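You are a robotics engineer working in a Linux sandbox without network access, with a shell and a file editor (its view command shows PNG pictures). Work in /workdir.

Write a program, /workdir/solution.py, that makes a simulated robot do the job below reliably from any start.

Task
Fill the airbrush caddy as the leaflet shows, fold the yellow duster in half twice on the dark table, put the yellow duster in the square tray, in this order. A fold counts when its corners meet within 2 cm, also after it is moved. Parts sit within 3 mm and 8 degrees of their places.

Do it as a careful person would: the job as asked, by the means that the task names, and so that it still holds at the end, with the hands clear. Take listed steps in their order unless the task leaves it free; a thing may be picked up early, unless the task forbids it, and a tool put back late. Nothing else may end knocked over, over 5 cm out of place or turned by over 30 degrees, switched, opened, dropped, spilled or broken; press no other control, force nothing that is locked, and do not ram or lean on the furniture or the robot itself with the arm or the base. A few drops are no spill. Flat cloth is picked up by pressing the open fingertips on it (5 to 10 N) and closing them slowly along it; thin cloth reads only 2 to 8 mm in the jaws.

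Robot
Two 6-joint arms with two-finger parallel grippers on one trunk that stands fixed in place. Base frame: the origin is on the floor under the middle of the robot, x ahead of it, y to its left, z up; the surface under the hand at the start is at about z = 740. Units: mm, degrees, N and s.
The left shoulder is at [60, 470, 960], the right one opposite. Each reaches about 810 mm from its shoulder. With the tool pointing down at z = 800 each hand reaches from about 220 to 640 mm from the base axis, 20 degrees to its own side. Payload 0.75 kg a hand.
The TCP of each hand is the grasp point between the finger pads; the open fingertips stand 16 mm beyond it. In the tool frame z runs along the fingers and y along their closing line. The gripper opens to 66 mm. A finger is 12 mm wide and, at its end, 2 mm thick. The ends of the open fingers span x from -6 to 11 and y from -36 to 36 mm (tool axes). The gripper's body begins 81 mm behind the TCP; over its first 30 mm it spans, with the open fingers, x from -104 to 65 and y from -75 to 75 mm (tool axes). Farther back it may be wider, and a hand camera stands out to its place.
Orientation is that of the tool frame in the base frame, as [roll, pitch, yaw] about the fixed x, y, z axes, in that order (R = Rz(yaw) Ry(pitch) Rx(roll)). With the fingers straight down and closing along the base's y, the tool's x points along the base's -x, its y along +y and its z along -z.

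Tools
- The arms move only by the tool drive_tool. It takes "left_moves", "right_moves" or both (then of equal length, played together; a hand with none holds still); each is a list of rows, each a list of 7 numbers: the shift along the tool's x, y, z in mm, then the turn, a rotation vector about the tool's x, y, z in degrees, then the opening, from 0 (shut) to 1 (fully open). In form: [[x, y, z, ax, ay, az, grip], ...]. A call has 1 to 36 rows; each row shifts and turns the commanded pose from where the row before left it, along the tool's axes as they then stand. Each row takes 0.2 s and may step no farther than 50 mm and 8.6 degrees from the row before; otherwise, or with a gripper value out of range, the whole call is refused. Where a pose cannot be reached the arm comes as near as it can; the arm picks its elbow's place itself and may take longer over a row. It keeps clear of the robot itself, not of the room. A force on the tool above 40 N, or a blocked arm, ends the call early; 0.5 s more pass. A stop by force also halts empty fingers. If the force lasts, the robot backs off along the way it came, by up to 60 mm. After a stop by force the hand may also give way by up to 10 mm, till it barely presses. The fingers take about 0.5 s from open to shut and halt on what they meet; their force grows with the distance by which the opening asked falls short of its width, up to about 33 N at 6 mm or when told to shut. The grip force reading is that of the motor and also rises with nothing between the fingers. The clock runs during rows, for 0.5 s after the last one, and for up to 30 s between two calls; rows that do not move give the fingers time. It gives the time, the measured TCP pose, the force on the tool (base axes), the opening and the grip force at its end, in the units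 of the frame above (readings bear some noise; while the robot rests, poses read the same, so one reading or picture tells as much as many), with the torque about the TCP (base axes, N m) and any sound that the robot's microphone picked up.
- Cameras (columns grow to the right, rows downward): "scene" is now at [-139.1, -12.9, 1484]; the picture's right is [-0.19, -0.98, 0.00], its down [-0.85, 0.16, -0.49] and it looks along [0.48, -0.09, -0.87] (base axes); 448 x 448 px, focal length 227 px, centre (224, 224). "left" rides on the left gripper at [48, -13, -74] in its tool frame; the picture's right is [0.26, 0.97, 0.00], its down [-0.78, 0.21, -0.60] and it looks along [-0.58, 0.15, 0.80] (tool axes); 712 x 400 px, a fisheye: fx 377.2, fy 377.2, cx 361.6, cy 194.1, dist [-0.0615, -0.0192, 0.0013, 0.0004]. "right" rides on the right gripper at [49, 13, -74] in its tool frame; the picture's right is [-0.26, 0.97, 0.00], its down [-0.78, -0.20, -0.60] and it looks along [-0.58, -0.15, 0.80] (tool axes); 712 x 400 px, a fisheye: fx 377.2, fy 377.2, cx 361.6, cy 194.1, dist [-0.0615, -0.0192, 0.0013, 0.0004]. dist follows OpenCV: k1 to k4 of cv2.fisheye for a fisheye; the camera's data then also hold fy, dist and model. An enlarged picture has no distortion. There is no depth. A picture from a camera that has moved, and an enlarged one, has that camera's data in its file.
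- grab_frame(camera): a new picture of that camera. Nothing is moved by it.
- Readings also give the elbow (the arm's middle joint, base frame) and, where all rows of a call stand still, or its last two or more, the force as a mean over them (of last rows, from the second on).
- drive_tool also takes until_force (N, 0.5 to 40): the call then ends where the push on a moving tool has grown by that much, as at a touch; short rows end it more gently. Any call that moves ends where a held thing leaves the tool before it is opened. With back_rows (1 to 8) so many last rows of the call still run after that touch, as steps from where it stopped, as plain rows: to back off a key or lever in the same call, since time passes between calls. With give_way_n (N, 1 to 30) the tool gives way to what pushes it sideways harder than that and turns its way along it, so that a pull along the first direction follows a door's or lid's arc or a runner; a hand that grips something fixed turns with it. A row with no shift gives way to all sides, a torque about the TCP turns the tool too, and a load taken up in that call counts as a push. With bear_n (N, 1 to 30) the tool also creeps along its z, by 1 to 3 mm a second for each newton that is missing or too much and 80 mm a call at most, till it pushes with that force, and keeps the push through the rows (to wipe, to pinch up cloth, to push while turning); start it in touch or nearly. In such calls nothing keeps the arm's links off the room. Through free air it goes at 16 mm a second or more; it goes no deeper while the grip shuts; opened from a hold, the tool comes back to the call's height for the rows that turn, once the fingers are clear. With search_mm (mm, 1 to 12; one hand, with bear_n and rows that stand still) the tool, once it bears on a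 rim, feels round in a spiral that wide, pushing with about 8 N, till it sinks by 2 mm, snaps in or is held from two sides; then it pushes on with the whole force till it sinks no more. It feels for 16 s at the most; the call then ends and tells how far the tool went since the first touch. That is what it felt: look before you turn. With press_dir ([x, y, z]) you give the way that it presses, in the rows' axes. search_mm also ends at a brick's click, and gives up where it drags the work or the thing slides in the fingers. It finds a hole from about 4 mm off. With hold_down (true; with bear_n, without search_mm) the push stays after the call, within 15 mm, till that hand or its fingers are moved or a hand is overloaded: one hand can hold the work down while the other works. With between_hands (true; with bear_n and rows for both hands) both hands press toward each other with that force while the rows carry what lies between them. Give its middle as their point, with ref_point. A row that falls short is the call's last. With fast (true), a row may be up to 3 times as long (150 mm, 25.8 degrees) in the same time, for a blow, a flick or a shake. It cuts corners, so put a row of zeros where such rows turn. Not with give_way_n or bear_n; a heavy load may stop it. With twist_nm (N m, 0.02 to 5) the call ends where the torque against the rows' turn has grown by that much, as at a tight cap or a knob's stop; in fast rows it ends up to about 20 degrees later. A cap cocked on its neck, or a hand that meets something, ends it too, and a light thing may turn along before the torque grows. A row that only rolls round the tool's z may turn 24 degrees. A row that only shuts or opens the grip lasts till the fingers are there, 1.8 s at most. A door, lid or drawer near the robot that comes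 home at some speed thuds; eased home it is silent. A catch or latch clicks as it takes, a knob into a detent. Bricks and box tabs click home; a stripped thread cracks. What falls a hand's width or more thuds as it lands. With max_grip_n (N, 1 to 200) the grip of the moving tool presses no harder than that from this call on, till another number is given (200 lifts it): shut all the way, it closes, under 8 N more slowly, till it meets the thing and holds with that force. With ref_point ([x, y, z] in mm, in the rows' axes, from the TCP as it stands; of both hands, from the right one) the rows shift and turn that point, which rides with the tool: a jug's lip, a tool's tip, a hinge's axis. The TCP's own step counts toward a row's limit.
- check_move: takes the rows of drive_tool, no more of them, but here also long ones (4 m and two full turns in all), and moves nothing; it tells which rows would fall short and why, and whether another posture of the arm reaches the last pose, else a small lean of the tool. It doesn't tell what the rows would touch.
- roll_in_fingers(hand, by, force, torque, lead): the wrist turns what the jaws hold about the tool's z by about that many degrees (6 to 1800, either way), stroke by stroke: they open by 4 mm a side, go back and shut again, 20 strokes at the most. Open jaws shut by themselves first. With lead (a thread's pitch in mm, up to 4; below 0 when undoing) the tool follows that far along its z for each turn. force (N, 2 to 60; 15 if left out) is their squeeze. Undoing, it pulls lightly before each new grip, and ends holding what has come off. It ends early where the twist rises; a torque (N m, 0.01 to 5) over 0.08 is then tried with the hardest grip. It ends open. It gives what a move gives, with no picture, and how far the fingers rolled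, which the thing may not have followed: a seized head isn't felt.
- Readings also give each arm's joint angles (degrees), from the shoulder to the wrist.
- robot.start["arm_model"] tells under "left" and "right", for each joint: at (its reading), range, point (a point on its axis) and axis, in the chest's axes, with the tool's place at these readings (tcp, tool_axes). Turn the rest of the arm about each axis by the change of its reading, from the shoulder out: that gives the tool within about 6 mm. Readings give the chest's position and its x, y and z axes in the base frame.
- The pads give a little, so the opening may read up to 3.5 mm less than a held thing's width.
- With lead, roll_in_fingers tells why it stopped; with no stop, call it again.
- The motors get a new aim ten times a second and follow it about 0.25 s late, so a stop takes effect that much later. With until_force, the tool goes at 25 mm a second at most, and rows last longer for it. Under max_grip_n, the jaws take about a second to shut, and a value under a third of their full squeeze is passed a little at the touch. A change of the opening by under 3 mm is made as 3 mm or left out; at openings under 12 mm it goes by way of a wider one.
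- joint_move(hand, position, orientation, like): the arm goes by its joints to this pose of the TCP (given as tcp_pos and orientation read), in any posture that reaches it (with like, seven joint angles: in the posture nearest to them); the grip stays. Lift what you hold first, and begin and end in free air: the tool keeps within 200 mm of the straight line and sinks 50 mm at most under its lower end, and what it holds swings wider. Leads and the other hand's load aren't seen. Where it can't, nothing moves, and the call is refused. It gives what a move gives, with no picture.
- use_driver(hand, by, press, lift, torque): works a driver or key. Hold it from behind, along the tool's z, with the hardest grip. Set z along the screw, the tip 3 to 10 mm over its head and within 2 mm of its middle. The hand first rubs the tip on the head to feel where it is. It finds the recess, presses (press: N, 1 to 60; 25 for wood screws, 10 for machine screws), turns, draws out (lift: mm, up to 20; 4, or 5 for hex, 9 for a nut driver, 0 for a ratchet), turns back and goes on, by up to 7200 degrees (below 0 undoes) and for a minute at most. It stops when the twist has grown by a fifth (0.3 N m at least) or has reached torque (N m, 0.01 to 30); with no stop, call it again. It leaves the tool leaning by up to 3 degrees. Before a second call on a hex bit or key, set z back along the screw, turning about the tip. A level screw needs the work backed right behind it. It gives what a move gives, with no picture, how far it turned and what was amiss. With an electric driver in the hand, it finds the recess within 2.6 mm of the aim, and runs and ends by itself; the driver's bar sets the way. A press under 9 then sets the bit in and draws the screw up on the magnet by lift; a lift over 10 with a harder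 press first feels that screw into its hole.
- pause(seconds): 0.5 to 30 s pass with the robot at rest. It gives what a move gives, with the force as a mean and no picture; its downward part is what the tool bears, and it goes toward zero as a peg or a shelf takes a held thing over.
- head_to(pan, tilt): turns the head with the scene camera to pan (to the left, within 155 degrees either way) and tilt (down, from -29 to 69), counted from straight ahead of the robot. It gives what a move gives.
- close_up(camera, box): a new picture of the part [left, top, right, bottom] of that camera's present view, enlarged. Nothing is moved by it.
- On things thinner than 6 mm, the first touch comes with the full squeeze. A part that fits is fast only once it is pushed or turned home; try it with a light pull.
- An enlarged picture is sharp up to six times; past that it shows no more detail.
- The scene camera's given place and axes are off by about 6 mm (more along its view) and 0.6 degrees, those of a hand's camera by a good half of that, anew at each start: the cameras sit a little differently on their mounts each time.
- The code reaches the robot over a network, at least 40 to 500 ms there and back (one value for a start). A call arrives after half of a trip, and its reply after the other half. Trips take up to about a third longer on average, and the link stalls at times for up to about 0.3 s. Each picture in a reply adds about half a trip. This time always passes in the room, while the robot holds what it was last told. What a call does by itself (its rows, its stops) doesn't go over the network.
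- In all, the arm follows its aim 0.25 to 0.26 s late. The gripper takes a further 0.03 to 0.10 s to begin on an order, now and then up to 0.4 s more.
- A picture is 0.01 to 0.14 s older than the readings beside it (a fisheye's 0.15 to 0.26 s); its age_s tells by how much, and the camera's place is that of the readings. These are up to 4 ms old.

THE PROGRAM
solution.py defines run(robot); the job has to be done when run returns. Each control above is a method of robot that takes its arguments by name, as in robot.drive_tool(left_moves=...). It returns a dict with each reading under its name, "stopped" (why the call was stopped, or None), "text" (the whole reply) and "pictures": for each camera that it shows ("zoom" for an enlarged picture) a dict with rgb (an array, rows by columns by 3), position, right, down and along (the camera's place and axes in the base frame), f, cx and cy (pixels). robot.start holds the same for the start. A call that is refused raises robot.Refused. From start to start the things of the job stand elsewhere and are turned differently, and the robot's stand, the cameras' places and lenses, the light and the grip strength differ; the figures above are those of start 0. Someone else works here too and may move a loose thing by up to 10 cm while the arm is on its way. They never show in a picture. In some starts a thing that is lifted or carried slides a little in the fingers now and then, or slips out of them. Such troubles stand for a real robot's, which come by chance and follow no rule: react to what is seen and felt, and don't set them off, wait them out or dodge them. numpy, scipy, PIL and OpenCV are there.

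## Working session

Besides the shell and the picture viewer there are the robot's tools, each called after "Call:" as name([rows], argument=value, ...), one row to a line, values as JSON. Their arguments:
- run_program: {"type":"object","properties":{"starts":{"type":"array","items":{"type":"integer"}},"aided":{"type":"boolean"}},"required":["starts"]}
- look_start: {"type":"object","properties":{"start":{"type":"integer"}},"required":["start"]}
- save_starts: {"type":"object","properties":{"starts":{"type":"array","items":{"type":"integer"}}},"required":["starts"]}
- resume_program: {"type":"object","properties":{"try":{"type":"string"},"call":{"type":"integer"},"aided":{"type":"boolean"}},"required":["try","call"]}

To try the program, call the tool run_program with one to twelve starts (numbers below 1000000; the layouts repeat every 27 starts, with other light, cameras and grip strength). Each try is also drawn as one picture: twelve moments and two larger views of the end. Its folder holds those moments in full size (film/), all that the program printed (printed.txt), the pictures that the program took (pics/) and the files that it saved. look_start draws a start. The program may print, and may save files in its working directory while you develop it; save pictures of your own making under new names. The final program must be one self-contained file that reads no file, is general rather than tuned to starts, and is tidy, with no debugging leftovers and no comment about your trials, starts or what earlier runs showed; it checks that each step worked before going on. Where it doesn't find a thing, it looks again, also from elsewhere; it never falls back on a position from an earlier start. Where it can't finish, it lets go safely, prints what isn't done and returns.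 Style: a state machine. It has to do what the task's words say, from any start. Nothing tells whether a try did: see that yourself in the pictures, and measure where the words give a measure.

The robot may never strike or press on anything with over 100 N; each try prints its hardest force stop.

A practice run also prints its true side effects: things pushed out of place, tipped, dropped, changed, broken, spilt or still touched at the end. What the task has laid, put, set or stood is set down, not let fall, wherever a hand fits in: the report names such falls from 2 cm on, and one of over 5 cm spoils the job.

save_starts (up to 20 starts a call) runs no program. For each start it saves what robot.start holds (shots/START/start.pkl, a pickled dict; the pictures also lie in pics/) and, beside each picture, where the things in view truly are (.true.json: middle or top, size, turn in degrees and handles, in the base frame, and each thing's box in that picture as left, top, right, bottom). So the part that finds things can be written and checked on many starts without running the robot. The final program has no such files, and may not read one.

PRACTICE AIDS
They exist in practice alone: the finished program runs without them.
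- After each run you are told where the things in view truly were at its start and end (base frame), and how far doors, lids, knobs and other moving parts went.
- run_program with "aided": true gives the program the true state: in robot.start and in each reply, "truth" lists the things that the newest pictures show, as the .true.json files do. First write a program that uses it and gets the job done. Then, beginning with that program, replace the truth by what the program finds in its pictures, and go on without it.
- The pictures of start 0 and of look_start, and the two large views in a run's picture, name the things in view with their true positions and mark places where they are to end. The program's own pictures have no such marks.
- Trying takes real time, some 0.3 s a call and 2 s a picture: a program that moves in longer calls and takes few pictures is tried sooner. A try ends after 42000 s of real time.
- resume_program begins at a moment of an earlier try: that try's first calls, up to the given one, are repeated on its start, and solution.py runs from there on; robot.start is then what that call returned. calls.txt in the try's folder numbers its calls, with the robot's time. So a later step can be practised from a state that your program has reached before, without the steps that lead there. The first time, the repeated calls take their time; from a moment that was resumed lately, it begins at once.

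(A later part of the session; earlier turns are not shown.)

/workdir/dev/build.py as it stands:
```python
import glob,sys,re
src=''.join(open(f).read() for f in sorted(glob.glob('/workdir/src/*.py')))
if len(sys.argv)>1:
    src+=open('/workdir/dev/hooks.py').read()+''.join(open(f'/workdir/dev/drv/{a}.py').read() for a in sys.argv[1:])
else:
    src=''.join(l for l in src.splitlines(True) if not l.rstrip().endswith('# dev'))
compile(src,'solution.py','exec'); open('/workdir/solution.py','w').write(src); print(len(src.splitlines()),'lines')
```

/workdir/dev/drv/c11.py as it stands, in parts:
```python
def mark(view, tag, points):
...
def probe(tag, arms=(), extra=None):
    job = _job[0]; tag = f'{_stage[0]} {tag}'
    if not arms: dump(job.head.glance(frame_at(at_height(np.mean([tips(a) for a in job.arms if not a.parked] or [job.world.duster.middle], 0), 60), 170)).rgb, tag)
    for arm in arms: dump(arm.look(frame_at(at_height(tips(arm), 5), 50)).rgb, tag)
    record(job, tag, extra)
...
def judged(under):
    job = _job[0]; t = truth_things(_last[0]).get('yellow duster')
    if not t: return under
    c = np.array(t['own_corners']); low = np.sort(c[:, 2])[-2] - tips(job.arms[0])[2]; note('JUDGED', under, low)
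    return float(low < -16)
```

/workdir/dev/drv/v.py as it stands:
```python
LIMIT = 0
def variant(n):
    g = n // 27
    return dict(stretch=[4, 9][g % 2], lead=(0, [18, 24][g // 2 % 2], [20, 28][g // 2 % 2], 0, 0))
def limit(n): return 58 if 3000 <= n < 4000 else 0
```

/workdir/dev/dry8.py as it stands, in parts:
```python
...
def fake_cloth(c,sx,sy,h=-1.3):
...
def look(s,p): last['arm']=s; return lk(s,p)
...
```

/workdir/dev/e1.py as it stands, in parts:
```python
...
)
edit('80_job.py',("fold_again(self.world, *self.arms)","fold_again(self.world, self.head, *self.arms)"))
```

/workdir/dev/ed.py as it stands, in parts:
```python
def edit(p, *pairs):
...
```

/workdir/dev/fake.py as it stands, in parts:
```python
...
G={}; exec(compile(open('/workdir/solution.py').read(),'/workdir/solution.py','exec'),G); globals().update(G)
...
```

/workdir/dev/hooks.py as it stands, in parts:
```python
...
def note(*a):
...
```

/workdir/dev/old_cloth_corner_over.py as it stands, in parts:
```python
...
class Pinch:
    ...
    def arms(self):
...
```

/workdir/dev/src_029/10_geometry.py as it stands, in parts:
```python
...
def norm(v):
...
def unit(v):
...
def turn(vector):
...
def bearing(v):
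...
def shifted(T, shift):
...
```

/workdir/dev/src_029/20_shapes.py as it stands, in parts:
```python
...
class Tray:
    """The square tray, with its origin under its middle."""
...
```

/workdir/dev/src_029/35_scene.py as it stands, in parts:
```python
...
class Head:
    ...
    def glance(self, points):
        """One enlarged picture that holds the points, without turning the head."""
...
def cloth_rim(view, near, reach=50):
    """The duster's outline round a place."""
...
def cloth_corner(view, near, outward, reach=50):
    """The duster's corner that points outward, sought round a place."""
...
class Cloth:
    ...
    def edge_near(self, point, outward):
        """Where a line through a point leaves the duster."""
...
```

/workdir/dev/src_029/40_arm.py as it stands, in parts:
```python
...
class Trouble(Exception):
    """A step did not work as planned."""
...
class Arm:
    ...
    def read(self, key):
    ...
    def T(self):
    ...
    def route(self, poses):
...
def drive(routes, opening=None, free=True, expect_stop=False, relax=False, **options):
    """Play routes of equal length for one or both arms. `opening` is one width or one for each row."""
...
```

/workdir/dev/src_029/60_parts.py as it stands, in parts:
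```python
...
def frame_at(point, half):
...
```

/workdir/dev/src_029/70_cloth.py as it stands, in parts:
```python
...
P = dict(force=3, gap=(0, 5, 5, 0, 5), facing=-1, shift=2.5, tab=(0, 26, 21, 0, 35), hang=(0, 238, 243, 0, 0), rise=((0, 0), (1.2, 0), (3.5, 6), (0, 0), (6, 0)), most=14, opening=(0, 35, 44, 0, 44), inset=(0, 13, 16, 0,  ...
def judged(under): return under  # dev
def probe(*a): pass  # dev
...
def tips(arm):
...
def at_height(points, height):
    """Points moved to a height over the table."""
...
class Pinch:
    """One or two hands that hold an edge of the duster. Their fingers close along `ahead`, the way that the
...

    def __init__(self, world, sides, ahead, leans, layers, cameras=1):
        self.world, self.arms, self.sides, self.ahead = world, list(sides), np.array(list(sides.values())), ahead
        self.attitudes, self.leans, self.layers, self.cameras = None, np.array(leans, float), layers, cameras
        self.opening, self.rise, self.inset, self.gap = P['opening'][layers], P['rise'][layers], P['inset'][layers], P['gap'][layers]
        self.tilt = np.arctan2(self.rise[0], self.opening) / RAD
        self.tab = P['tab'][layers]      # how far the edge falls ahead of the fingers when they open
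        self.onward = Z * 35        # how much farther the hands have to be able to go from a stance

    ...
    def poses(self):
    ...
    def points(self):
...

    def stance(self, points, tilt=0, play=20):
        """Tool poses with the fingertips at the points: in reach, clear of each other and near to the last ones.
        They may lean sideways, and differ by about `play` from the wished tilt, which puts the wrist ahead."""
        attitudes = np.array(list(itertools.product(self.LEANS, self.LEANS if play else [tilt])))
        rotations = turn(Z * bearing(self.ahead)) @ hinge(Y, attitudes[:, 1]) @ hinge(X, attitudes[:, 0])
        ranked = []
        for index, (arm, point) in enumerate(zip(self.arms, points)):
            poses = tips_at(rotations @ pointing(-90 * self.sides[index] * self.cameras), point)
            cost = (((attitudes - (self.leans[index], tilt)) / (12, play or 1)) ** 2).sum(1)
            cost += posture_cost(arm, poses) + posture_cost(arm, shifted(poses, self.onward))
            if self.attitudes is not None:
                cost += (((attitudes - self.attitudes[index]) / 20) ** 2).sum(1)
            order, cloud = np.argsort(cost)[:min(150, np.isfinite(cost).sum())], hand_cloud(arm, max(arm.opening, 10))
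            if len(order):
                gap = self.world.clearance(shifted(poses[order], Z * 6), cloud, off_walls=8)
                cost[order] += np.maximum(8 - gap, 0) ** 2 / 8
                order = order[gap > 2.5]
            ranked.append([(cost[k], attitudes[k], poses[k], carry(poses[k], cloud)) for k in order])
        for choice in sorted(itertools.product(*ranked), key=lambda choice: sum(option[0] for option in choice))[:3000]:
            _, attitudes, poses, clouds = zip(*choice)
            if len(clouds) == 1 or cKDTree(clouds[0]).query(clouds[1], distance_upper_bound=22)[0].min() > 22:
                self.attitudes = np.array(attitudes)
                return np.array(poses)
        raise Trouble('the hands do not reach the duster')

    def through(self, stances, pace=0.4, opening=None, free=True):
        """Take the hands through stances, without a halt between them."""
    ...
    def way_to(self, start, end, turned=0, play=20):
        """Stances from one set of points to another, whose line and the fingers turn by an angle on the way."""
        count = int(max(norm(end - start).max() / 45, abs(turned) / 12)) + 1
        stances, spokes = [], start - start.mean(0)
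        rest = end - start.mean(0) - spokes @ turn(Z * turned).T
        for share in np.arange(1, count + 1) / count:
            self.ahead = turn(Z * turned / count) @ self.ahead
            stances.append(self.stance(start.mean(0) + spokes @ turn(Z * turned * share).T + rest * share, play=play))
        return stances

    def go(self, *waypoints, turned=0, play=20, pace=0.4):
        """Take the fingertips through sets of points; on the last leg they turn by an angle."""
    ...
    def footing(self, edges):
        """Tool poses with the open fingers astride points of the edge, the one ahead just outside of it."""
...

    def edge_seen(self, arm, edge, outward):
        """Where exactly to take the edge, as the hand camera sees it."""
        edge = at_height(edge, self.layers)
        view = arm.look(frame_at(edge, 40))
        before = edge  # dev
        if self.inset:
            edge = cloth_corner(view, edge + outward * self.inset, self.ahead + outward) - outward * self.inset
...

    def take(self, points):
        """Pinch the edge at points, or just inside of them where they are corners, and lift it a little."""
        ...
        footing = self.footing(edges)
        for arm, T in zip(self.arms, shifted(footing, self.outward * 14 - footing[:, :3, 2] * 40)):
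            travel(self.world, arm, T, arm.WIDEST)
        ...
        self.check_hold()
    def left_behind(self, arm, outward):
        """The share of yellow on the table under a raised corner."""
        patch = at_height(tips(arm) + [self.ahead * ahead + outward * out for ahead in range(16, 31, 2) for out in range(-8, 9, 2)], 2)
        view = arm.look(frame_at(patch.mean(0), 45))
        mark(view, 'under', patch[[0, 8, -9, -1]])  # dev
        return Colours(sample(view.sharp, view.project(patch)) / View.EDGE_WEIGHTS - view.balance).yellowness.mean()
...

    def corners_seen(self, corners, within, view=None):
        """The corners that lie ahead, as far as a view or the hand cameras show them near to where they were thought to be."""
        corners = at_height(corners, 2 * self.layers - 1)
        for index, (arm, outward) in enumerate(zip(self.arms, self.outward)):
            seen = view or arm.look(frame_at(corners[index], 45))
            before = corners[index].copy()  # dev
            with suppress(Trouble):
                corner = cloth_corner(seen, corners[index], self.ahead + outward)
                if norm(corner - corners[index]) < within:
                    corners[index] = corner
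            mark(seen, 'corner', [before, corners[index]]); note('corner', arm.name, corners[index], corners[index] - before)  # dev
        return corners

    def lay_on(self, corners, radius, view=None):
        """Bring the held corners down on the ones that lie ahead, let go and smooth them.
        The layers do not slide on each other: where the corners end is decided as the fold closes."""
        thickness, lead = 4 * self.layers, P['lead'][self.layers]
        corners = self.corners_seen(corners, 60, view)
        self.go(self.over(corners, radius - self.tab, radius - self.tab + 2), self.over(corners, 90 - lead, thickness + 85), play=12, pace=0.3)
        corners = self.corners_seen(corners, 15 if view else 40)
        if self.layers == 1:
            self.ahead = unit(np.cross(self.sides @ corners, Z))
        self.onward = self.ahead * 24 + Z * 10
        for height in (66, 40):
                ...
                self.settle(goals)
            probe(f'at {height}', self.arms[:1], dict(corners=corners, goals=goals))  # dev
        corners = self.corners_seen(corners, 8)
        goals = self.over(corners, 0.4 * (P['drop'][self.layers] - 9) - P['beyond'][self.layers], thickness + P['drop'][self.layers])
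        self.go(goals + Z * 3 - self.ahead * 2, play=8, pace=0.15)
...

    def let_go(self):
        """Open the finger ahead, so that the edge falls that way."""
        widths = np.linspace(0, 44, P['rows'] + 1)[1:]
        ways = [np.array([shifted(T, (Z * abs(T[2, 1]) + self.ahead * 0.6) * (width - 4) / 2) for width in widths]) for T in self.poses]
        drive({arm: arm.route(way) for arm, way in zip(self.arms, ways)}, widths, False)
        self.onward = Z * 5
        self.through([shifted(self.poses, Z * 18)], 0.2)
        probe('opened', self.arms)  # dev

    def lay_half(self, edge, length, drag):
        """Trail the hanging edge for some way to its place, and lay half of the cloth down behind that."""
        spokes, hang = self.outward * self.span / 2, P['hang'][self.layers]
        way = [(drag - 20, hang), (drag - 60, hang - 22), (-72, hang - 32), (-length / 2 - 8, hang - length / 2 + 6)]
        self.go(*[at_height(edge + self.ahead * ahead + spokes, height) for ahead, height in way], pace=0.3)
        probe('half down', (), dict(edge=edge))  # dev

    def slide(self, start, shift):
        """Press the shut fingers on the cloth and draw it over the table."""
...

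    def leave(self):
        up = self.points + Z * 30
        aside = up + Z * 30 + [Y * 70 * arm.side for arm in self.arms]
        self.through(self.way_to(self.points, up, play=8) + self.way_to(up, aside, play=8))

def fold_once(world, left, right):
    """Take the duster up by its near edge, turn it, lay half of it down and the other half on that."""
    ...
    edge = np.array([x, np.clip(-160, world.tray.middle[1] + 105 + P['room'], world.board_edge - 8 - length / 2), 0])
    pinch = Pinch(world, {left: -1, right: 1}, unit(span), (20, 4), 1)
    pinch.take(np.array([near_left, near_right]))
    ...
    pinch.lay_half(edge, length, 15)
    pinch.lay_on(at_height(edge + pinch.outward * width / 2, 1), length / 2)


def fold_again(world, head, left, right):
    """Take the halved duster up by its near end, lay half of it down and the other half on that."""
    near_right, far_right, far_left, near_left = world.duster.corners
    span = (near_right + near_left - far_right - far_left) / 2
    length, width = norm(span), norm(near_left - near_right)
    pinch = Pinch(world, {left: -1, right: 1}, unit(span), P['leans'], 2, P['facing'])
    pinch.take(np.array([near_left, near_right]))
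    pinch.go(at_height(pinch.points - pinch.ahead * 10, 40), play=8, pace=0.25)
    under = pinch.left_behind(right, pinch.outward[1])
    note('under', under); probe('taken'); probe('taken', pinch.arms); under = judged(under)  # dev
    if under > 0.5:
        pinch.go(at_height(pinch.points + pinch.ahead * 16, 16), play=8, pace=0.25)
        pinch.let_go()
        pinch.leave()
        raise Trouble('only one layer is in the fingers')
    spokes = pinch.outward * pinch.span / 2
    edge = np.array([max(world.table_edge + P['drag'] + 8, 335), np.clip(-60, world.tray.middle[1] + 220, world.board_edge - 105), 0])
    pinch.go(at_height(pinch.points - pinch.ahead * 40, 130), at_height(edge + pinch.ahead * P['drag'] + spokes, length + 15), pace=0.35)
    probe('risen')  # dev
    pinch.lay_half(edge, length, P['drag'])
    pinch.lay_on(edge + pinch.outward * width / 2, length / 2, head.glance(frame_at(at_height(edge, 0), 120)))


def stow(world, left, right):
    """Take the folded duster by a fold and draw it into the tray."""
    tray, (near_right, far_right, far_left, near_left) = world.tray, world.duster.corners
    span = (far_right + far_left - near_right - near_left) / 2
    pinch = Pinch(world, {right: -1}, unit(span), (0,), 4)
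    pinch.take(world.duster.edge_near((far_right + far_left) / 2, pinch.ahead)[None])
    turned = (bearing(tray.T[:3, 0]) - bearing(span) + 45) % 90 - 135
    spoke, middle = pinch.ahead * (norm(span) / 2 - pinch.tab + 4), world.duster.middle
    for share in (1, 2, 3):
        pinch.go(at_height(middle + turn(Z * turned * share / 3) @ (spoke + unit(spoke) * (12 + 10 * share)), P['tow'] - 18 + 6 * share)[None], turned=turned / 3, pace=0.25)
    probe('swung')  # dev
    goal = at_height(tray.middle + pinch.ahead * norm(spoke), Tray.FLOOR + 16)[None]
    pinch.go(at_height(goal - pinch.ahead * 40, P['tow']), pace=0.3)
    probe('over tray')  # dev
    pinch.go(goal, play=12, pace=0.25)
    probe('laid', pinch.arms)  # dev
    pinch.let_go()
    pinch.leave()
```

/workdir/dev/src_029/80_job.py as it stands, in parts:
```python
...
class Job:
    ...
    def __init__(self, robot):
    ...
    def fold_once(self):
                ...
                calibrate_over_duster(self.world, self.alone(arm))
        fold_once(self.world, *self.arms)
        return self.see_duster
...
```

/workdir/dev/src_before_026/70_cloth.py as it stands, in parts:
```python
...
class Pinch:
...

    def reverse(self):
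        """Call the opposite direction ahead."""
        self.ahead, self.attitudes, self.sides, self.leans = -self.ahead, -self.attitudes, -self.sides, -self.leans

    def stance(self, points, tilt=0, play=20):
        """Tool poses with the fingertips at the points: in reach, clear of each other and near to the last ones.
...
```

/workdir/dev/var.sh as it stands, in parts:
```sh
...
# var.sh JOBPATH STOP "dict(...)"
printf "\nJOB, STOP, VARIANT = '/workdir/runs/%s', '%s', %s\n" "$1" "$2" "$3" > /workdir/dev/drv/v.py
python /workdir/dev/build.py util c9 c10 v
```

```bash
cd /workdir/dev; sed -n '/^def stow/,$p' src_026/70_cloth.py; grep -n "^P = " src_026/70_cloth.py; cat dry8.py; cat an10.py; cat ed.py; grep -n "def unit" -A4 ../src/10_geometry.py; grep -h " edge " ../runs/029_*/notes.txt | cut -c1-90 | head -60
```

```text
def stow(world, left, right):
    """Take the folded duster by a fold and draw it into the tray."""
    tray, (near_right, far_right, far_left, near_left) = world.tray, world.duster.corners
    span = (near_right + far_right - far_left - near_left) / 2
    pinch = Pinch(world, {right: -1}, unit(span), (0,), 4)
    edge = world.duster.edge_near((near_right + far_right) / 2, pinch.ahead)
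    room = tray.distance(at_height(edge, 15)[None])[0]
    note('room', room)  # dev
    if room < 28:
        return pinch.slide(world.duster.middle - pinch.ahead * 35, pinch.ahead * (room - 40))
    pinch.take(edge[None])
    turned = (bearing(tray.T[:3, 0]) - bearing(span) + 45) % 90 - 45
    ahead = turn(Z * turned) @ pinch.ahead
    goal = at_height(tray.middle + ahead * (norm(span) / 2 - pinch.tab + 4), Tray.FLOOR + 16)[None]
    pinch.go(at_height(pinch.points, P['tow']), at_height(goal - ahead * 40, P['tow']), turned=turned, pace=0.3)
    probe('over tray')  # dev
    pinch.go(goal, play=12, pace=0.25)
    probe('laid', pinch.arms)  # dev
    pinch.let_go()
    pinch.leave()
6:P = dict(force=3, gap=(0, 5, 5, 0, 5), shift=0.5, rise=((0, 0), (1.2, 0), (3, 6), (0, 0), (6, 0)), most=14, opening=(0, 35, 37, 0, 44), inset=(0, 13, 18, 0, 0), lead=(0, 14, 27, 0, 0), beyond=(0, -4, 3, 0, 0), stretch=4, drop=9, push=0, room=36, tow=42, cameras=1, stow=1)  # dev
from fake import *
CENTRES={0:(422,-174),1:(472,-124),2:(472,-74),3:(472,-174),4:(422,-74),5:(522,-24),6:(422,-24),8:(522,26),9:(472,-24),10:(522,-124),18:(422,27),21:(422,-124),26:(522,-124)}
RealCloth=Cloth
def fake_cloth(c,sx,sy,h=-1.3):
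    d=object.__new__(RealCloth); k=np.array([(-1,-1,0),(1,-1,0),(1,1,0),(-1,1,0)])*(sx/2,sy/2,0)@turn(Z*h).T+(*c,741); d.corners=k; d.middle=k.mean(0); d.area=sx*sy; d.whole=True; d.size=np.array([sx,sy])
    d.outline=np.vstack([np.linspace(k[i],k[(i+1)%4],200) for i in range(4)]); d.heading=h; return d
for k in('probe','mark','dump','save_job','record','seen','keep'): G[k]=lambda *a,**k:None
last={}
def cc(view,near,out,reach=0):
    if view is not None and view.hand is not None:
        arm=last['arm']; loc=carry(inverse(view.T),near); off=np.arctan2(norm(loc[:2]),loc[2]); L=arm.lens
        uv=unit(loc[:2])*off*(1+np.polyval([*L['dist'][::-1],0],off**2))*L['f']+(L['cx'],L['cy']); last.setdefault('v',[]).append(int(uv[1]))
    last['c']=near; return near
G['cloth_corner']=cc; G['cloth_rim']=lambda v,e:e[None]; Head.glance=lambda s,p:None
lk=Arm.look
def look(s,p): last['arm']=s; return lk(s,p)
Arm.look=look
lg,tk=Pinch.let_go,Pinch.take
def let(s): last['att']=s.attitudes.ravel().astype(int).tolist(); lg(s); s.arms[0].link.robot.width=0.
def take(s,p): s.arms[0].link.robot.width=4; tk(s,p); last['grip']=s.leans.astype(int).tolist()+[a.q[3:].astype(int).tolist() for a in s.arms]
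Pinch.let_go,Pinch.take=let,take
def lo(s,t):
    for a in s.arms: park(s.world,a)
Job.look_over=lo
import traceback
def after(s,t,state): out.append(f"FAIL {t} "+' '.join(x.name+str(x.lineno) for x in traceback.extract_tb(t.__traceback__)[2:7])); [park(None,a) for a in s.arms]; return s.see_duster
Job.after=after
exec(sys.argv[1]) if len(sys.argv)>1 else 0
for n,c in CENTRES.items():
    if len(sys.argv)>2 and str(n) not in sys.argv[2].split(','): continue
    open('notes.txt','w'); t0=time.time()
    f=Fake('005_start6'); job=Job(f); job.world=w=World(pose(None,(c[0]+130,c[1]+314,750))); tray=Thing('tray',TRAY,pose(None,(c[0],c[1]-271,740))); G['find_tray']=lambda v:tray
    for name in Job.PARTS: w.parts[name]=Thing(name,shape_of(name),w.place(name))
    job.placed=list(Job.PARTS)
    for a in job.arms: park(None,a); a.calibrated=True
    y=np.clip(-160,c[1]-271+141,c[1]+163-139)+66; x=max(c[0]-25,422); out=[]; y2=np.clip(-60,c[1]-271+220,c[1]+163-105)
    seq=[fake_cloth((c[0]+12,c[1]+27) if n==26 else c,263,260),fake_cloth((x,y),260,133,0),fake_cloth((max(c[0]-167+48,335)+67,y2),135,133,0),fake_cloth((c[0],c[1]-271),135,135)]
    def nxt(v):
        if 'grip' in last: out.append(f"{last['grip']}{last['att']} v{last.get('v')}")
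        last.clear(); return seq.pop(0)
    G['Cloth']=nxt
    job.run(job.see_duster)
    print(n,c,' | '.join(out).replace(', ',','),round(f.t),round(time.time()-t0),flush=True)
from an9 import *
for d in runs(sys.argv[1]):
    R=recs(d)
    if not R: print(d,'none'); continue
    P=R[0]['P']; L=open(d+'/notes.txt').read().split('\n')
    print('==',d.split('start')[1],*[f'{k}={P[k]}' for k in sys.argv[3].split(',') if k],[l.split('] ',1)[1][8:60] for l in L if 'TROUBLE' in l or 'CRASH' in l])
    for r in R:
        c=r['c']
        if c is None or not re.match(sys.argv[2],r['tag']): continue
        if r['tag'][0] in '1h': print('  ',r['tag'].ljust(11),'bot y',v(c[[1,0],1]),'near',v(c[2]-c[1]),'far',v(c[3]-c[0]),'tipz',v(r['tips'][:,2]-740),np.round(r['jaws'],1).tolist() if max(r['jaws'])<20 else '')
        else: print('  ',r['tag'].ljust(11),v(c[0]),*[v(c[k]-c[0]) for k in(3,2,1)],'ALL',round(np.linalg.norm(c[:,None]-c,axis=-1).max()),np.round(r['jaws'],1).tolist() if min(r['jaws'])<20 else '')
def edit(p, *pairs):
    p='/workdir/src/'+p; s=open(p).read()
    for a,b in pairs:
        if isinstance(a,tuple):
            i=s.index(a[0]); j=s.index(a[1],i) if a[1] else len(s); s=s[:i]+b+s[j:]
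        else:
            assert s.count(a)==1,(p,a,s.count(a)); s=s.replace(a,b)
    open(p,'w').write(s)
31:def unit(v):
32-    v = np.asarray(v, float)
33-    return v / np.maximum(norm(v), 1e-9)[..., None]
34-
35-
[69 188s] edge left [17.07  3.13  0.  ]
[70 188s] edge right [ 0.27 -2.34  0.  ]
[121 284s] edge left [0.66 1.87 0.  ]
[122 284s] edge right [0.3  0.58 0.  ]
[159 343s] edge left [-6.73 -2.58  0.  ]
[160 343s] edge right [ 4.64 -2.44  0.  ]
[197 403s] edge left [-3.08 -0.57  0.  ]
[198 403s] edge right [ 4.77 -4.39  0.  ]
[235 462s] edge left [-4.79  0.12  0.  ]
[236 462s] edge right [ 4.59 -3.84  0.  ]
[258 508s] edge left [-5.82 -1.87  0.  ]
[259 508s] edge right [ 4.51 -2.83  0.  ]
[105 262s] edge left [1.4  0.37 0.  ]
[106 262s] edge right [ 1.33 -2.34  0.  ]
[158 374s] edge left [-5.33 -3.53  0.  ]
[159 374s] edge right [-3.88 -0.13  0.  ]
[196 440s] edge left [-3.81 -2.1   0.  ]
[197 440s] edge right [-4.17 -1.02  0.  ]
[234 507s] edge left [-3.95 -2.05  0.  ]
[235 507s] edge right [-6.06 -2.97  0.  ]
[272 574s] edge left [-8.87 -1.72  0.  ]
[273 574s] edge right [-5.27 -1.    0.  ]
[72 198s] edge left [0.76 0.96 0.  ]
[73 198s] edge right [-0.75 -0.33  0.  ]
[125 302s] edge left [-3.91 -2.07  0.  ]
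[126 302s] edge right [-4.71  1.99  0.  ]
[163 364s] edge left [-5.03 -2.17  0.  ]
[164 364s] edge right [-5.98  1.48  0.  ]
[201 427s] edge left [-6.97 -2.28  0.  ]
[202 427s] edge right [-6.06  0.6   0.  ]
[258 514s] edge right [-6.2   0.58  0.  ]
[104 227s] edge left [0.76 0.99 0.  ]
[105 227s] edge right [ 0.71 -1.92  0.  ]
[157 332s] edge left [-1.4  -1.79  0.  ]
[158 332s] edge right [ 1.23 -0.38  0.  ]
[214 422s] edge right [-11.38   0.8    0.  ]
[89 235s] edge left [1.82 0.96 0.  ]
[90 235s] edge right [ 0.33 -1.34  0.  ]
[141 329s] edge left [-1.95 -0.09  0.  ]
[142 329s] edge right [-8.92  0.83  0.  ]
[183 392s] edge left [-2.92 -1.13  0.  ]
[184 392s] edge right [-8.06 -6.32  0.  ]
[221 451s] edge left [-4.25 -1.97  0.  ]
[222 451s] edge right [-5.15 -1.32  0.  ]
[262 512s] edge left [12.89 -1.05  0.  ]
[263 512s] edge right [ 6.42 -1.33  0.  ]
[287 563s] edge left [20.14 -4.01  0.  ]
[288 563s] edge right [12.45 -1.32  0.  ]
[108 270s] edge left [1.39 2.37 0.  ]
[109 270s] edge right [0.31 0.66 0.  ]
[160 390s] edge left [-5.02 -2.04  0.  ]
[161 390s] edge right [-5.38  3.52  0.  ]
[202 467s] edge left [-2.69 -1.26  0.  ]
[203 467s] edge right [-3.4   1.98  0.  ]
[257 570s] edge right [-11.29   2.01   0.  ]
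[82 202s] edge left [1.43 2.37 0.  ]
[83 202s] edge right [-1.22  1.07  0.  ]
[133 301s] edge left [-1.58  2.39  0.  ]
[134 301s] edge right [-11.39   3.35   0.  ]
[129 305s] edge left [ 1.42 -0.6   0.  ]
```

```bash
cd /workdir/dev; cat > e30.py <<'EOF'
from ed import edit
edit('70_cloth.py',
(("P = dict(", "def judged"), "P = dict(force=3, gap=(0, 5, 5, 0, 5), shift=2.5, tab=(0, 26, 28, 0, 35), hang=(0, 238, 243, 0, 0), rise=((0, 0), (1.2, 0), (3.5, 6), (0, 0), (6, 0)), most=14, opening=(0, 35, 44, 0, 44), inset=40, lead=(0, 16, 20, 0, 0), beyond=(0, 0, 0, 0, 0), stretch=4, drop=(0, 20, 16, 0, 0), rows=3, room=36, tow=42, lean=-8, wish=24, push=0, flip=1, drag=55, stow=1)  # dev\n"),
(("    def __init__(self, world, sides, ahead, leans, layers, cameras=1):", "        self.tilt ="),
'''    def __init__(self, world, sides, ahead, leans, layers, inset=0, cameras=(1,)):
        self.world, self.arms, self.sides, self.ahead = world, list(sides), np.array(list(sides.values())), ahead
        self.attitudes, self.leans, self.layers, self.inset, self.cameras = None, np.array(leans, float), layers, inset, cameras
        self.opening, self.rise, self.gap = P['opening'][layers], P['rise'][layers], P['gap'][layers]
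        self.wish, self.flipped = 0, False
'''),
("    def stance(self, points, tilt=0, play=20):", '''    def reverse(self):
        """Call the opposite direction ahead."""
        self.ahead, self.attitudes, self.sides, self.leans, self.flipped = -self.ahead, -self.attitudes, -self.sides, -self.leans, True

    def stance(self, points, tilt, play):'''),
("self.sides[index] * self.cameras), point)", "self.sides[index] * self.cameras[index]), point)"),
("/ (12, play or 1)) ** 2)", "/ (6 * len(self.arms), play or 1)) ** 2)"),
("+ rest * share, play=play))", "+ rest * share, self.wish, play))"),
(("    def edge_seen(self, arm, edge, outward):", "    def take(self, points):"),
'''    def edge_in(self, view, edge, outward, within):
        """Where a view shows the edge, on the line along `ahead` through a point that is near to it."""
        offsets = cloth_rim(view, edge, within + 10) - edge
        beyond = (offsets @ self.ahead)[abs(offsets @ outward) < 9].max(initial=-99)
        if abs(beyond) > within:
            raise Trouble("the duster's edge is not where it was seen")
        return edge + self.ahead * beyond

    def edge_seen(self, arm, edge, outward):
        """Where exactly to take the edge, as the hand camera sees it."""
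        edge = at_height(edge, self.layers)
        view = arm.look(frame_at(edge + outward * self.inset / 2, 35 + self.inset / 2))
        before = edge  # dev
        with suppress(Trouble):
            if self.inset:
                corner = cloth_corner(view, edge + outward * self.inset, self.ahead + outward, 22)
                edge = edge + outward * ((corner - edge) @ outward - self.inset)
        edge = self.edge_in(view, edge, outward, 30)
        mark(view, 'edge', [before, edge, edge + outward * self.inset]); note('edge', arm.name, edge - before)  # dev
        return edge

'''),
("shifted(footing, self.outward * 14 - footing[:, :3, 2] * 40)", "shifted(footing, -footing[:, :3, 2] * 40)"),
("for ahead in range(16, 31, 2) for out in range(-8, 9, 2)]", "for ahead in range(24, 37, 2) for out in range(0, 41, 4)]"),
("patch[[0, 8, -9, -1]]", "patch[[0, 10, -11, -1]]"),
(("    def corners_seen(self, corners, within, view=None):", "    def lay_on("),
'''    def corners_seen(self, corners, within, view=None):
        """The corners that lie ahead, as far as a view or the hand cameras show them near to where they were thought to be.
        A camera on the outer side of its hand sees the edge only."""
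        corners = at_height(corners, 2 * self.layers - 1)
        for index, (arm, outward, camera) in enumerate(zip(self.arms, self.outward, self.cameras)):
            inward = -outward * self.inset * (view is None and camera > 0)
            seen = view or arm.look(frame_at(corners[index] + inward, max(within, 35)))
            before = corners[index].copy()  # dev
            with suppress(Trouble):
                if inward.any():
                    corners[index] = self.edge_in(seen, corners[index] + inward, outward, within) - inward
                else:
                    corners[index] = cloth_corner(seen, corners[index], self.ahead + outward, within + 3)
            mark(seen, 'corner', [before + inward, corners[index] + inward]); note('corner', arm.name, corners[index], corners[index] - before)  # dev
        return corners

'''),
("corners = self.corners_seen(corners, 60, view)\n", "corners = self.corners_seen(corners, 50, view)\n        self.wish = P['wish'] * self.flipped\n"),
("corners = self.corners_seen(corners, 15 if view else 40)", "corners = self.corners_seen(corners, 14)"),
("            probe(f'at {height}', self.arms[:1], dict(corners=corners, goals=goals))  # dev\n        corners = self.corners_seen(corners, 8)\n",
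 "            probe(f'at {height}', self.arms[:1], dict(corners=corners, goals=goals))  # dev\n        probe('seen at 40')  # dev\n"),
(("    def let_go(self):", "    def lay_half("),
'''    def let_go(self):
        """Open the finger ahead, so that the edge falls that way."""
        widths = np.linspace(0, 44, P['rows'] + 1)[1:]
        along = Z * abs(self.poses[:, 2:3, 1]) + self.ahead * (1 if self.flipped else 0.6)
        ways = [np.array([shifted(T, way * (width - 4) / 2) for width in widths]) for T, way in zip(self.poses, along)]
        drive({arm: arm.route(way) for arm, way in zip(self.arms, ways)}, widths, False)
        self.onward = Z * 5
        if self.flipped and P['push']:
            probe('parted', self.arms)  # dev
            self.through([shifted(self.poses, self.ahead * P['push'] * 0.6 - Z * 8), shifted(self.poses, self.ahead * P['push'] - Z * 6)], 0.15, free=False)
        self.through([shifted(self.poses, Z * 18)], 0.2)
        probe('opened', self.arms)  # dev

'''),
("way = [(drag - 20, hang), (drag - 60, hang - 22), (-72, hang - 32), (-length / 2 - 8, hang - length / 2 + 6)]",
 "way = [(drag - 20, hang), (drag - 60, hang - 22), (-57, hang - 32), (-length / 2 - 8, hang - length / 2 + 6)]"),
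(("    def slide(self, start, shift):", "    def leave(self):"), ""),
("    def leave(self):\n", "    def leave(self):\n        self.wish = 0\n"),
("def fold_once(world, left, right):", "def fold_once(world, head, left, right):"),
("unit(span), (20, 4), 1)", "unit(span), (20, 4), 1, P['inset'], (-1, 1))"),
("pinch.lay_on(at_height(edge + pinch.outward * width / 2, 1), length / 2)", "pinch.lay_on(edge + pinch.outward * width / 2, length / 2, head.glance(frame_at(at_height(edge, 0), 170)))"),
(("def fold_again(world, head, left, right):", None),
'''def fold_again(world, head, left, right):
    """Take the halved duster by the middle of its near end, draw it nearer and turn that end over onto the far one."""
    near_right, far_right, far_left, near_left = world.duster.corners
    span = (near_right + near_left - far_right - far_left) / 2
    length, width = norm(span), norm(near_left - near_right)
    pinch = Pinch(world, {right: 1}, unit(span), (P['lean'],), 2, width / 2, (-1,))
    pinch.take(near_right[None])
    pinch.go(at_height(pinch.points - pinch.ahead * 14, 40), play=8, pace=0.25)
    under = pinch.left_behind(right, pinch.outward[0])
    note('under', under); probe('taken'); probe('taken', pinch.arms); under = judged(under)  # dev
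    if under > 0.5:
        pinch.go(at_height(pinch.points + pinch.ahead * 20, 16), play=8, pace=0.25)
        pinch.let_go()
        pinch.leave()
        raise Trouble('only one layer is in the fingers')
    if P['flip']:
        pinch.reverse()
        far = far_right - pinch.ahead * (far_right[0] - max(world.table_edge + 150, 440))
        pinch.go(at_height(pinch.points + pinch.ahead * ((far - pinch.points[0]) @ pinch.ahead - 140), 147), pace=0.3)
        probe('risen')  # dev
        pinch.lay_on(far[None], length / 2)
    else:
        pinch.tab = 21
        edge = np.array([max(world.table_edge + P['drag'] + 8, 335), pinch.points[0, 1], 0])
        pinch.go(at_height(pinch.points - pinch.ahead * 40, 130), at_height(edge + pinch.ahead * P['drag'], length + 15)[None], pace=0.35)
        probe('risen')  # dev
        pinch.lay_half(edge, length, P['drag'])
        pinch.lay_on(edge + pinch.outward * width / 2, length / 2, head.glance(frame_at(at_height(edge, 0), 120)))


def stow(world, left, right):
    """Take the folded duster by a fold and draw it into the tray."""
    tray, (near_right, far_right, far_left, near_left) = world.tray, world.duster.corners
    sign = 1 if P['flip'] else -1
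    span = (near_right + near_left - far_right - far_left) / 2 * sign
    pinch = Pinch(world, {right: -1}, unit(span), (0,), 4)
    pinch.take(world.duster.edge_near((near_right + near_left + far_right + far_left) / 4, pinch.ahead)[None])
    turned = (bearing(tray.T[:3, 0]) - bearing(span) + 45) % 90 - 45 + 90 * sign
    spoke, middle = pinch.ahead * (norm(span) / 2 - pinch.tab + 4), world.duster.middle
    for share in (1, 2, 3):
        pinch.go(at_height(middle + turn(Z * turned * share / 3) @ (spoke + unit(spoke) * (12 + 10 * share)), P['tow'] - 18 + 6 * share)[None], turned=turned / 3, pace=0.25)
    probe('swung')  # dev
    goal = at_height(tray.middle + pinch.ahead * norm(spoke), Tray.FLOOR + 16)[None]
    pinch.go(at_height(goal - pinch.ahead * 40, P['tow']), pace=0.3)
    probe('over tray')  # dev
    pinch.go(goal, play=12, pace=0.25)
    probe('laid', pinch.arms)  # dev
    pinch.let_go()
    pinch.leave()
'''))
edit('80_job.py', ("fold_once(self.world, *self.arms)", "fold_once(self.world, self.head, *self.arms)"))
EOF
python e30.py
sed -i 's/frame_at(at_height(tips(arm), 5), 50)/frame_at(at_height(tips(arm), 5), 85)/' drv/v.py
python - <<'EOF'
s=open('/workdir/dev/drv/v.py').read()
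i=s.index("    return dict(stretch"); j=s.index("def limit")
s=s[:i]+"    return dict(inset=[32, 48][g % 2], flip=int(g // 2 % 3 != 2), push=[0, 22, 0][g // 2 % 3], **(dict(drop=20, beyond=4) if g // 2 % 3 == 2 else {}))\n"+s[j:]
s=s.replace("low = np.sort(c[:, 2])[-2] - tips(job.arms[0])[2]; note('JUDGED', under, low)\n    return float(low < -16)", "c = c[np.argsort(c[:, 0])[:2]]; low = norm(c[0] - c[1]); note('JUDGED', under, low, c[:, 2])\n    return float(low > 28 and c[:, 2].min() < 744)")
open('/workdir/dev/drv/v.py','w').write(s)
s=open('/workdir/dev/dry8.py').read()
s=s.replace("G['cloth_rim']=lambda v,e:e[None]","G['cloth_rim']=lambda v,e,r=0:e[None]").replace("fake_cloth((max(c[0]-167+48,335)+67,y2),135,133,0)","fake_cloth((max(c[0]-167+150,440)-67 if G['P']['flip'] else max(c[0]-167+63,335)+67,y),135,133,0)")
s=s.replace("Head.glance=lambda s,p:None","Head.glance=lambda s,p:type('V',(),dict(hand=None))()")
open('/workdir/dev/dry8.py','w').write(s)
EOF
cd ..; python dev/build.py util c11 v; cd dev; (timeout 560 python dry8.py "G['judged']=lambda u:0;G['P']['inset']=48" 0,5,6,8 > d1.txt 2>&1 &) ; timeout 560 python dry8.py "G['judged']=lambda u:0;G['P']['inset']=32;G['P']['flip']=0" 5,8,10,21; sleep 5; cat d1.txt
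```

```text
2893 lines
Traceback (most recent call last):
  File "/workdir/dev/dry8.py", line 42, in <module>
    job.run(job.see_duster)
    ~~~~~~~^^^^^^^^^^^^^^^^
  File "/workdir/solution.py", line 2501, in run
    state = state()
  File "/workdir/solution.py", line 2670, in see_duster
    world.duster = duster = Cloth(view)
                            ~~~~~^^^^^^
  File "/workdir/dev/dry8.py", line 39, in nxt
    if 'grip' in last: out.append(f"{last['grip']}{last['att']} v{last.get('v')}")
                                                   ~~~~^^^^^^^
KeyError: 'att'Traceback (most recent call last):
  File "/workdir/dev/dry8.py", line 42, in <module>
    job.run(job.see_duster)
    ~~~~~~~^^^^^^^^^^^^^^^^
  File "/workdir/solution.py", line 2501, in run
    state = state()
  File "/workdir/solution.py", line 2670, in see_duster
    world.duster = duster = Cloth(view)
                            ~~~~~^^^^^^
  File "/workdir/dev/dry8.py", line 39, in nxt
    if 'grip' in last: out.append(f"{last['grip']}{last['att']} v{last.get('v')}")
                                                   ~~~~^^^^^^^
KeyError: 'att'
```

```bash
cd /workdir/dev; sed -i "s/{last\['att'\]}/{last.get('att')}/" dry8.py; sed -i "s/^def after(s,t,state): out.append(\(.*\)); \[park/def after(s,t,state): out.append(\1); print(out[-1]); [park/" dry8.py; (timeout 560 python dry8.py "G['judged']=lambda u:0;G['P']['inset']=48" 0,5,6,8 > d1.txt 2>&1 &) ; timeout 560 python dry8.py "G['judged']=lambda u:0;G['P']['inset']=32;G['P']['flip']=0" 5,8,10,21; sleep 5; cat d1.txt
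```

```text
FAIL a pose is out of reach fold_once2427 go2243 through2226 route1314
5 (522, -24) FAIL a pose is out of reach fold_once2427 go2243 through2226 route1314 | [20,4,[22,39,114],[-4,59,-39]]None v[174,-5] | [-8,[-9,34,146]][-8,0] v[241,220] | [20,[22,68,-63]][20,0] vNone 169 5
FAIL a pose is out of reach fold_once2427 go2243 through2226 route1314
8 (522, 26) FAIL a pose is out of reach fold_once2427 go2243 through2226 route1314 | [20,4,[25,36,105],[-4,67,-36]]None v[174,-6] | [-8,[-9,40,149]][-8,0] v[241,236] | [40,[45,56,-78]][36,-4] vNone 174 5
FAIL a pose is out of reach fold_once2427 go2243 through2226 route1314
10 (522, -124) FAIL a pose is out of reach fold_once2427 go2243 through2226 route1314 | [20,4,[15,49,129],[-5,49,-47]]None v[174,-5] | [-8,[-9,33,145]][-8,0] v[241,220] | [20,[22,67,-64]][20,0] vNone 171 5
FAIL a pose is out of reach fold_once2427 go2243 through2226 route1314
21 (422, -124) FAIL a pose is out of reach fold_once2427 go2243 through2226 route1314 | [20,4,[15,36,135],[-6,40,-36]]None v[174,-5] | [-8,[-15,29,159]][-8,0] v[241,220] | [0,[5,72,-48]][0,0] vNone 170 4
FAIL a pose is out of reach fold_once2427 go2243 through2226 route1314
0 (422, -174) FAIL a pose is out of reach fold_once2427 go2243 through2226 route1314 | [20,0,[11,46,144],[-2,33,-45]]None v[212,-46] | [-8,[-15,29,159]][8,24] v[241,107,176] | [0,[-9,45,152]][0,0] vNone 167 4
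FAIL a pose is out of reach fold_once2427 go2243 through2226 route1314
5 (522, -24) FAIL a pose is out of reach fold_once2427 go2243 through2226 route1314 | [20,0,[21,40,116],[-1,57,-41]]None v[212,-47] | [-8,[-9,34,146]][12,12] v[241,107,176] | [0,[-7,51,144]][0,0] vNone 164 3
FAIL a pose is out of reach fold_once2427 go2243 through2226 route1314
6 (422, -24) FAIL a pose is out of reach fold_once2427 go2243 through2226 route1314 | [20,0,[23,28,122],[-2,47,-31]]None v[212,-47] | [-8,[-15,29,159]][8,24] v[241,107,176] | [0,[-8,45,152]][0,0] vNone 165 4
FAIL a pose is out of reach fold_once2427 go2243 through2226 route1314
8 (522, 26) FAIL a pose is out of reach fold_once2427 go2243 through2226 route1314 | [20,0,[24,37,108],[-1,64,-37]]None v[213,-47] | [-8,[-9,40,149]][16,8] v[241,106,176] | [0,[-7,58,147]][0,0] vNone 164 4
```

```bash
cd /workdir/dev; sed -i "s/1, P\['inset'\], (-1, 1))/1, P['inset'], P['cameras'])/; s/^P = dict(force=3,/P = dict(cameras=(1, 1), force=3,/" ../src/70_cloth.py; cd ..; python dev/build.py util c11 v; cd dev; (timeout 560 python dry8.py "G['judged']=lambda u:0;G['P']['inset']=48" 0,5,6,8,10,18 > d1.txt 2>&1 &) ; timeout 560 python dry8.py "G['judged']=lambda u:0;G['P']['inset']=32;G['P']['cameras']=(1,-1)" 0,5,8,10,21; sleep 8; cat d1.txt
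```

```text
2893 lines
0 (422, -174) [20,0,[11,44,-36],[-2,32,131]][20,-20,8,0] v[0,164,149] | [-8,[-15,29,159]][8,24] v[241,106,176] | [0,[-9,45,152]][0,0] vNone 215 7
5 (522, -24) [20,4,[21,39,-64],[-4,59,140]][28,-24,16,4] v[0,161,143] | [-8,[-9,34,146]][12,12] v[241,107,176] | [0,[-7,51,144]][0,0] vNone 215 7
8 (522, 26) [16,4,[18,39,-65],[-4,66,143]][20,-12,24,8] v[-2,161,167] | [-8,[-9,40,149]][16,8] v[241,106,176] | [0,[-7,58,147]][0,0] vNone 213 6
10 (522, -124) [20,4,[15,50,-49],[-5,48,132]][24,-28,16,4] v[0,161,150] | [-8,[-9,33,145]][12,16] v[241,107,176] | [0,[-7,50,144]][0,0] vNone 217 7
21 (422, -124) [20,4,[14,37,-42],[-6,40,142]][20,-20,8,0] v[0,161,140] | [-8,[-15,29,159]][8,24] v[241,106,176] | [0,[-9,45,152]][0,0] vNone 214 6
0 (422, -174) [20,8,[10,47,-35],[-10,42,-35]][24,-20,8,0] v[-40,-45] | [-8,[-15,29,159]][8,24] v[241,106,176] | [0,[-9,45,152]][0,0] vNone 218 7
5 (522, -24) [20,8,[20,41,-61],[-7,67,-36]][28,-28,16,0] v[-41,-45] | [-8,[-9,34,146]][12,12] v[241,107,176] | [0,[-7,51,144]][0,0] vNone 219 5
6 (422, -24) [20,8,[22,29,-56],[-6,58,-26]][28,-16,8,0] v[-41,-45] | [-8,[-15,29,159]][8,24] v[241,106,176] | [0,[-8,45,152]][0,0] vNone 218 6
8 (522, 26) [20,8,[24,37,-70],[-6,76,-34]][32,-12,20,4] v[-42,-45] | [-8,[-9,40,149]][16,8] v[241,106,176] | [0,[-7,58,147]][0,0] vNone 218 7
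10 (522, -124) [20,8,[14,53,-47],[-8,54,-42]][28,-28,12,0] v[-42,-45] | [-8,[-9,33,145]][12,16] v[241,107,176] | [0,[-7,50,144]][0,0] vNone 222 7
18 (422, 27) [20,8,[28,26,-67],[-5,65,-24]][24,-4,8,0] v[-41,-45] | [-8,[-14,36,161]][12,20] v[241,106,176] | [0,[-8,52,154]][0,0] vNone 217 5
```

```bash
cd /workdir; sed -i "s/^P = dict(cameras=(1, 1),/P = dict(cameras=(1, -1),/" src/70_cloth.py; python dev/build.py util c11 v; cd dev; timeout 560 python dry8.py "G['judged']=lambda u:0;G['P']['inset']=48;G['P']['push']=22" 0,5,8,10,18; python -c "
print([27*(96+i)+l for i,l in enumerate([21,11,26,5,7,8,12,16,10,19,25,18])])"; cp -r ../src src_030
```

```text
2893 lines
0 (422, -174) [20,0,[10,47,-35],[-2,33,133]][24,-20,4,0] v[-40,195,169] | [-8,[-15,29,159]][8,24] v[241,106,176] | [0,[-9,45,152]][0,0] vNone 217 7
FAIL a pose is out of reach fold_again2453 lay_on2384 let19 let_go2396 through2226
5 (522, -24) [20,4,[20,41,-61],[-4,61,141]][28,-28,12,4] v[-41,190,166] | FAIL a pose is out of reach fold_again2453 lay_on2384 let19 let_go2396 through2226 | [-8,[-9,34,146]][12,12] v[241,107,176] | [0,[-7,51,144]][0,0] vNone 207 6
FAIL a pose is out of reach fold_again2453 lay_on2384 let19 let_go2396 through2226
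8 (522, 26) [16,4,[17,40,-63],[-4,69,143]][24,-12,20,8] v[-44,190,187] | FAIL a pose is out of reach fold_again2453 lay_on2384 let19 let_go2396 through2226 | [-8,[-9,40,149]][16,8] v[241,106,176] | [0,[-7,58,147]][0,0] vNone 206 6
FAIL a pose is out of reach fold_again2453 lay_on2384 let19 let_go2396 through2226
10 (522, -124) [20,4,[14,53,-47],[-5,50,133]][28,-28,12,4] v[-42,190,153] | FAIL a pose is out of reach fold_again2453 lay_on2384 let19 let_go2396 through2226 | [-8,[-9,33,145]][12,16] v[241,107,176] | [0,[-7,50,144]][0,0] vNone 207 5
FAIL a pose is out of reach fold_again2453 lay_on2384 let19 let_go2396 through2226
18 (422, 27) [16,4,[18,29,-56],[-4,59,153]][20,-4,8,0] v[-44,190,183] | FAIL a pose is out of reach fold_again2453 lay_on2384 let19 let_go2396 through2226 | [-8,[-14,36,161]][12,20] v[241,106,176] | [0,[-8,52,154]][0,0] vNone 203 6
[2613, 2630, 2672, 2678, 2707, 2735, 2766, 2797, 2818, 2854, 2887, 2907]
```

```bash
cd /workdir/dev; python - <<'EOF'
from ed import edit
edit('70_cloth.py',("self.onward = self.ahead * 24 + Z * 10","self.onward = self.ahead * (24 + P['push'] * self.flipped) + Z * 10"))
EOF
cd ..; python dev/build.py util c11 v; cd dev; timeout 560 python dry8.py "G['judged']=lambda u:0;G['P']['inset']=48;G['P']['push']=22" 0,5,8,10,18; rm -r src_030; cp -r ../src src_030
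```

```text
2893 lines
0 (422, -174) [20,0,[10,47,-35],[-2,33,133]][24,-20,4,0] v[-40,195,169] | [-8,[-15,29,159]][8,20] v[241,106,176] | [0,[-9,45,152]][0,0] vNone 217 7
5 (522, -24) [20,4,[20,41,-61],[-4,61,141]][28,-28,12,4] v[-41,190,166] | [-8,[-9,34,146]][12,8] v[241,107,176] | [0,[-7,51,144]][0,0] vNone 220 6
8 (522, 26) [16,4,[17,40,-63],[-4,69,143]][24,-12,20,8] v[-44,190,187] | [-8,[-9,40,149]][20,4] v[241,106,176] | [0,[-7,58,147]][0,0] vNone 220 6
10 (522, -124) [20,4,[14,53,-47],[-5,50,133]][28,-28,12,4] v[-42,190,153] | [-8,[-9,33,145]][12,8] v[241,107,176] | [0,[-7,50,144]][0,0] vNone 220 6
18 (422, 27) [16,4,[18,29,-56],[-4,59,153]][20,-4,8,0] v[-44,190,183] | [-8,[-14,36,161]][12,16] v[241,106,176] | [0,[-8,52,154]][0,0] vNone 215 6
```

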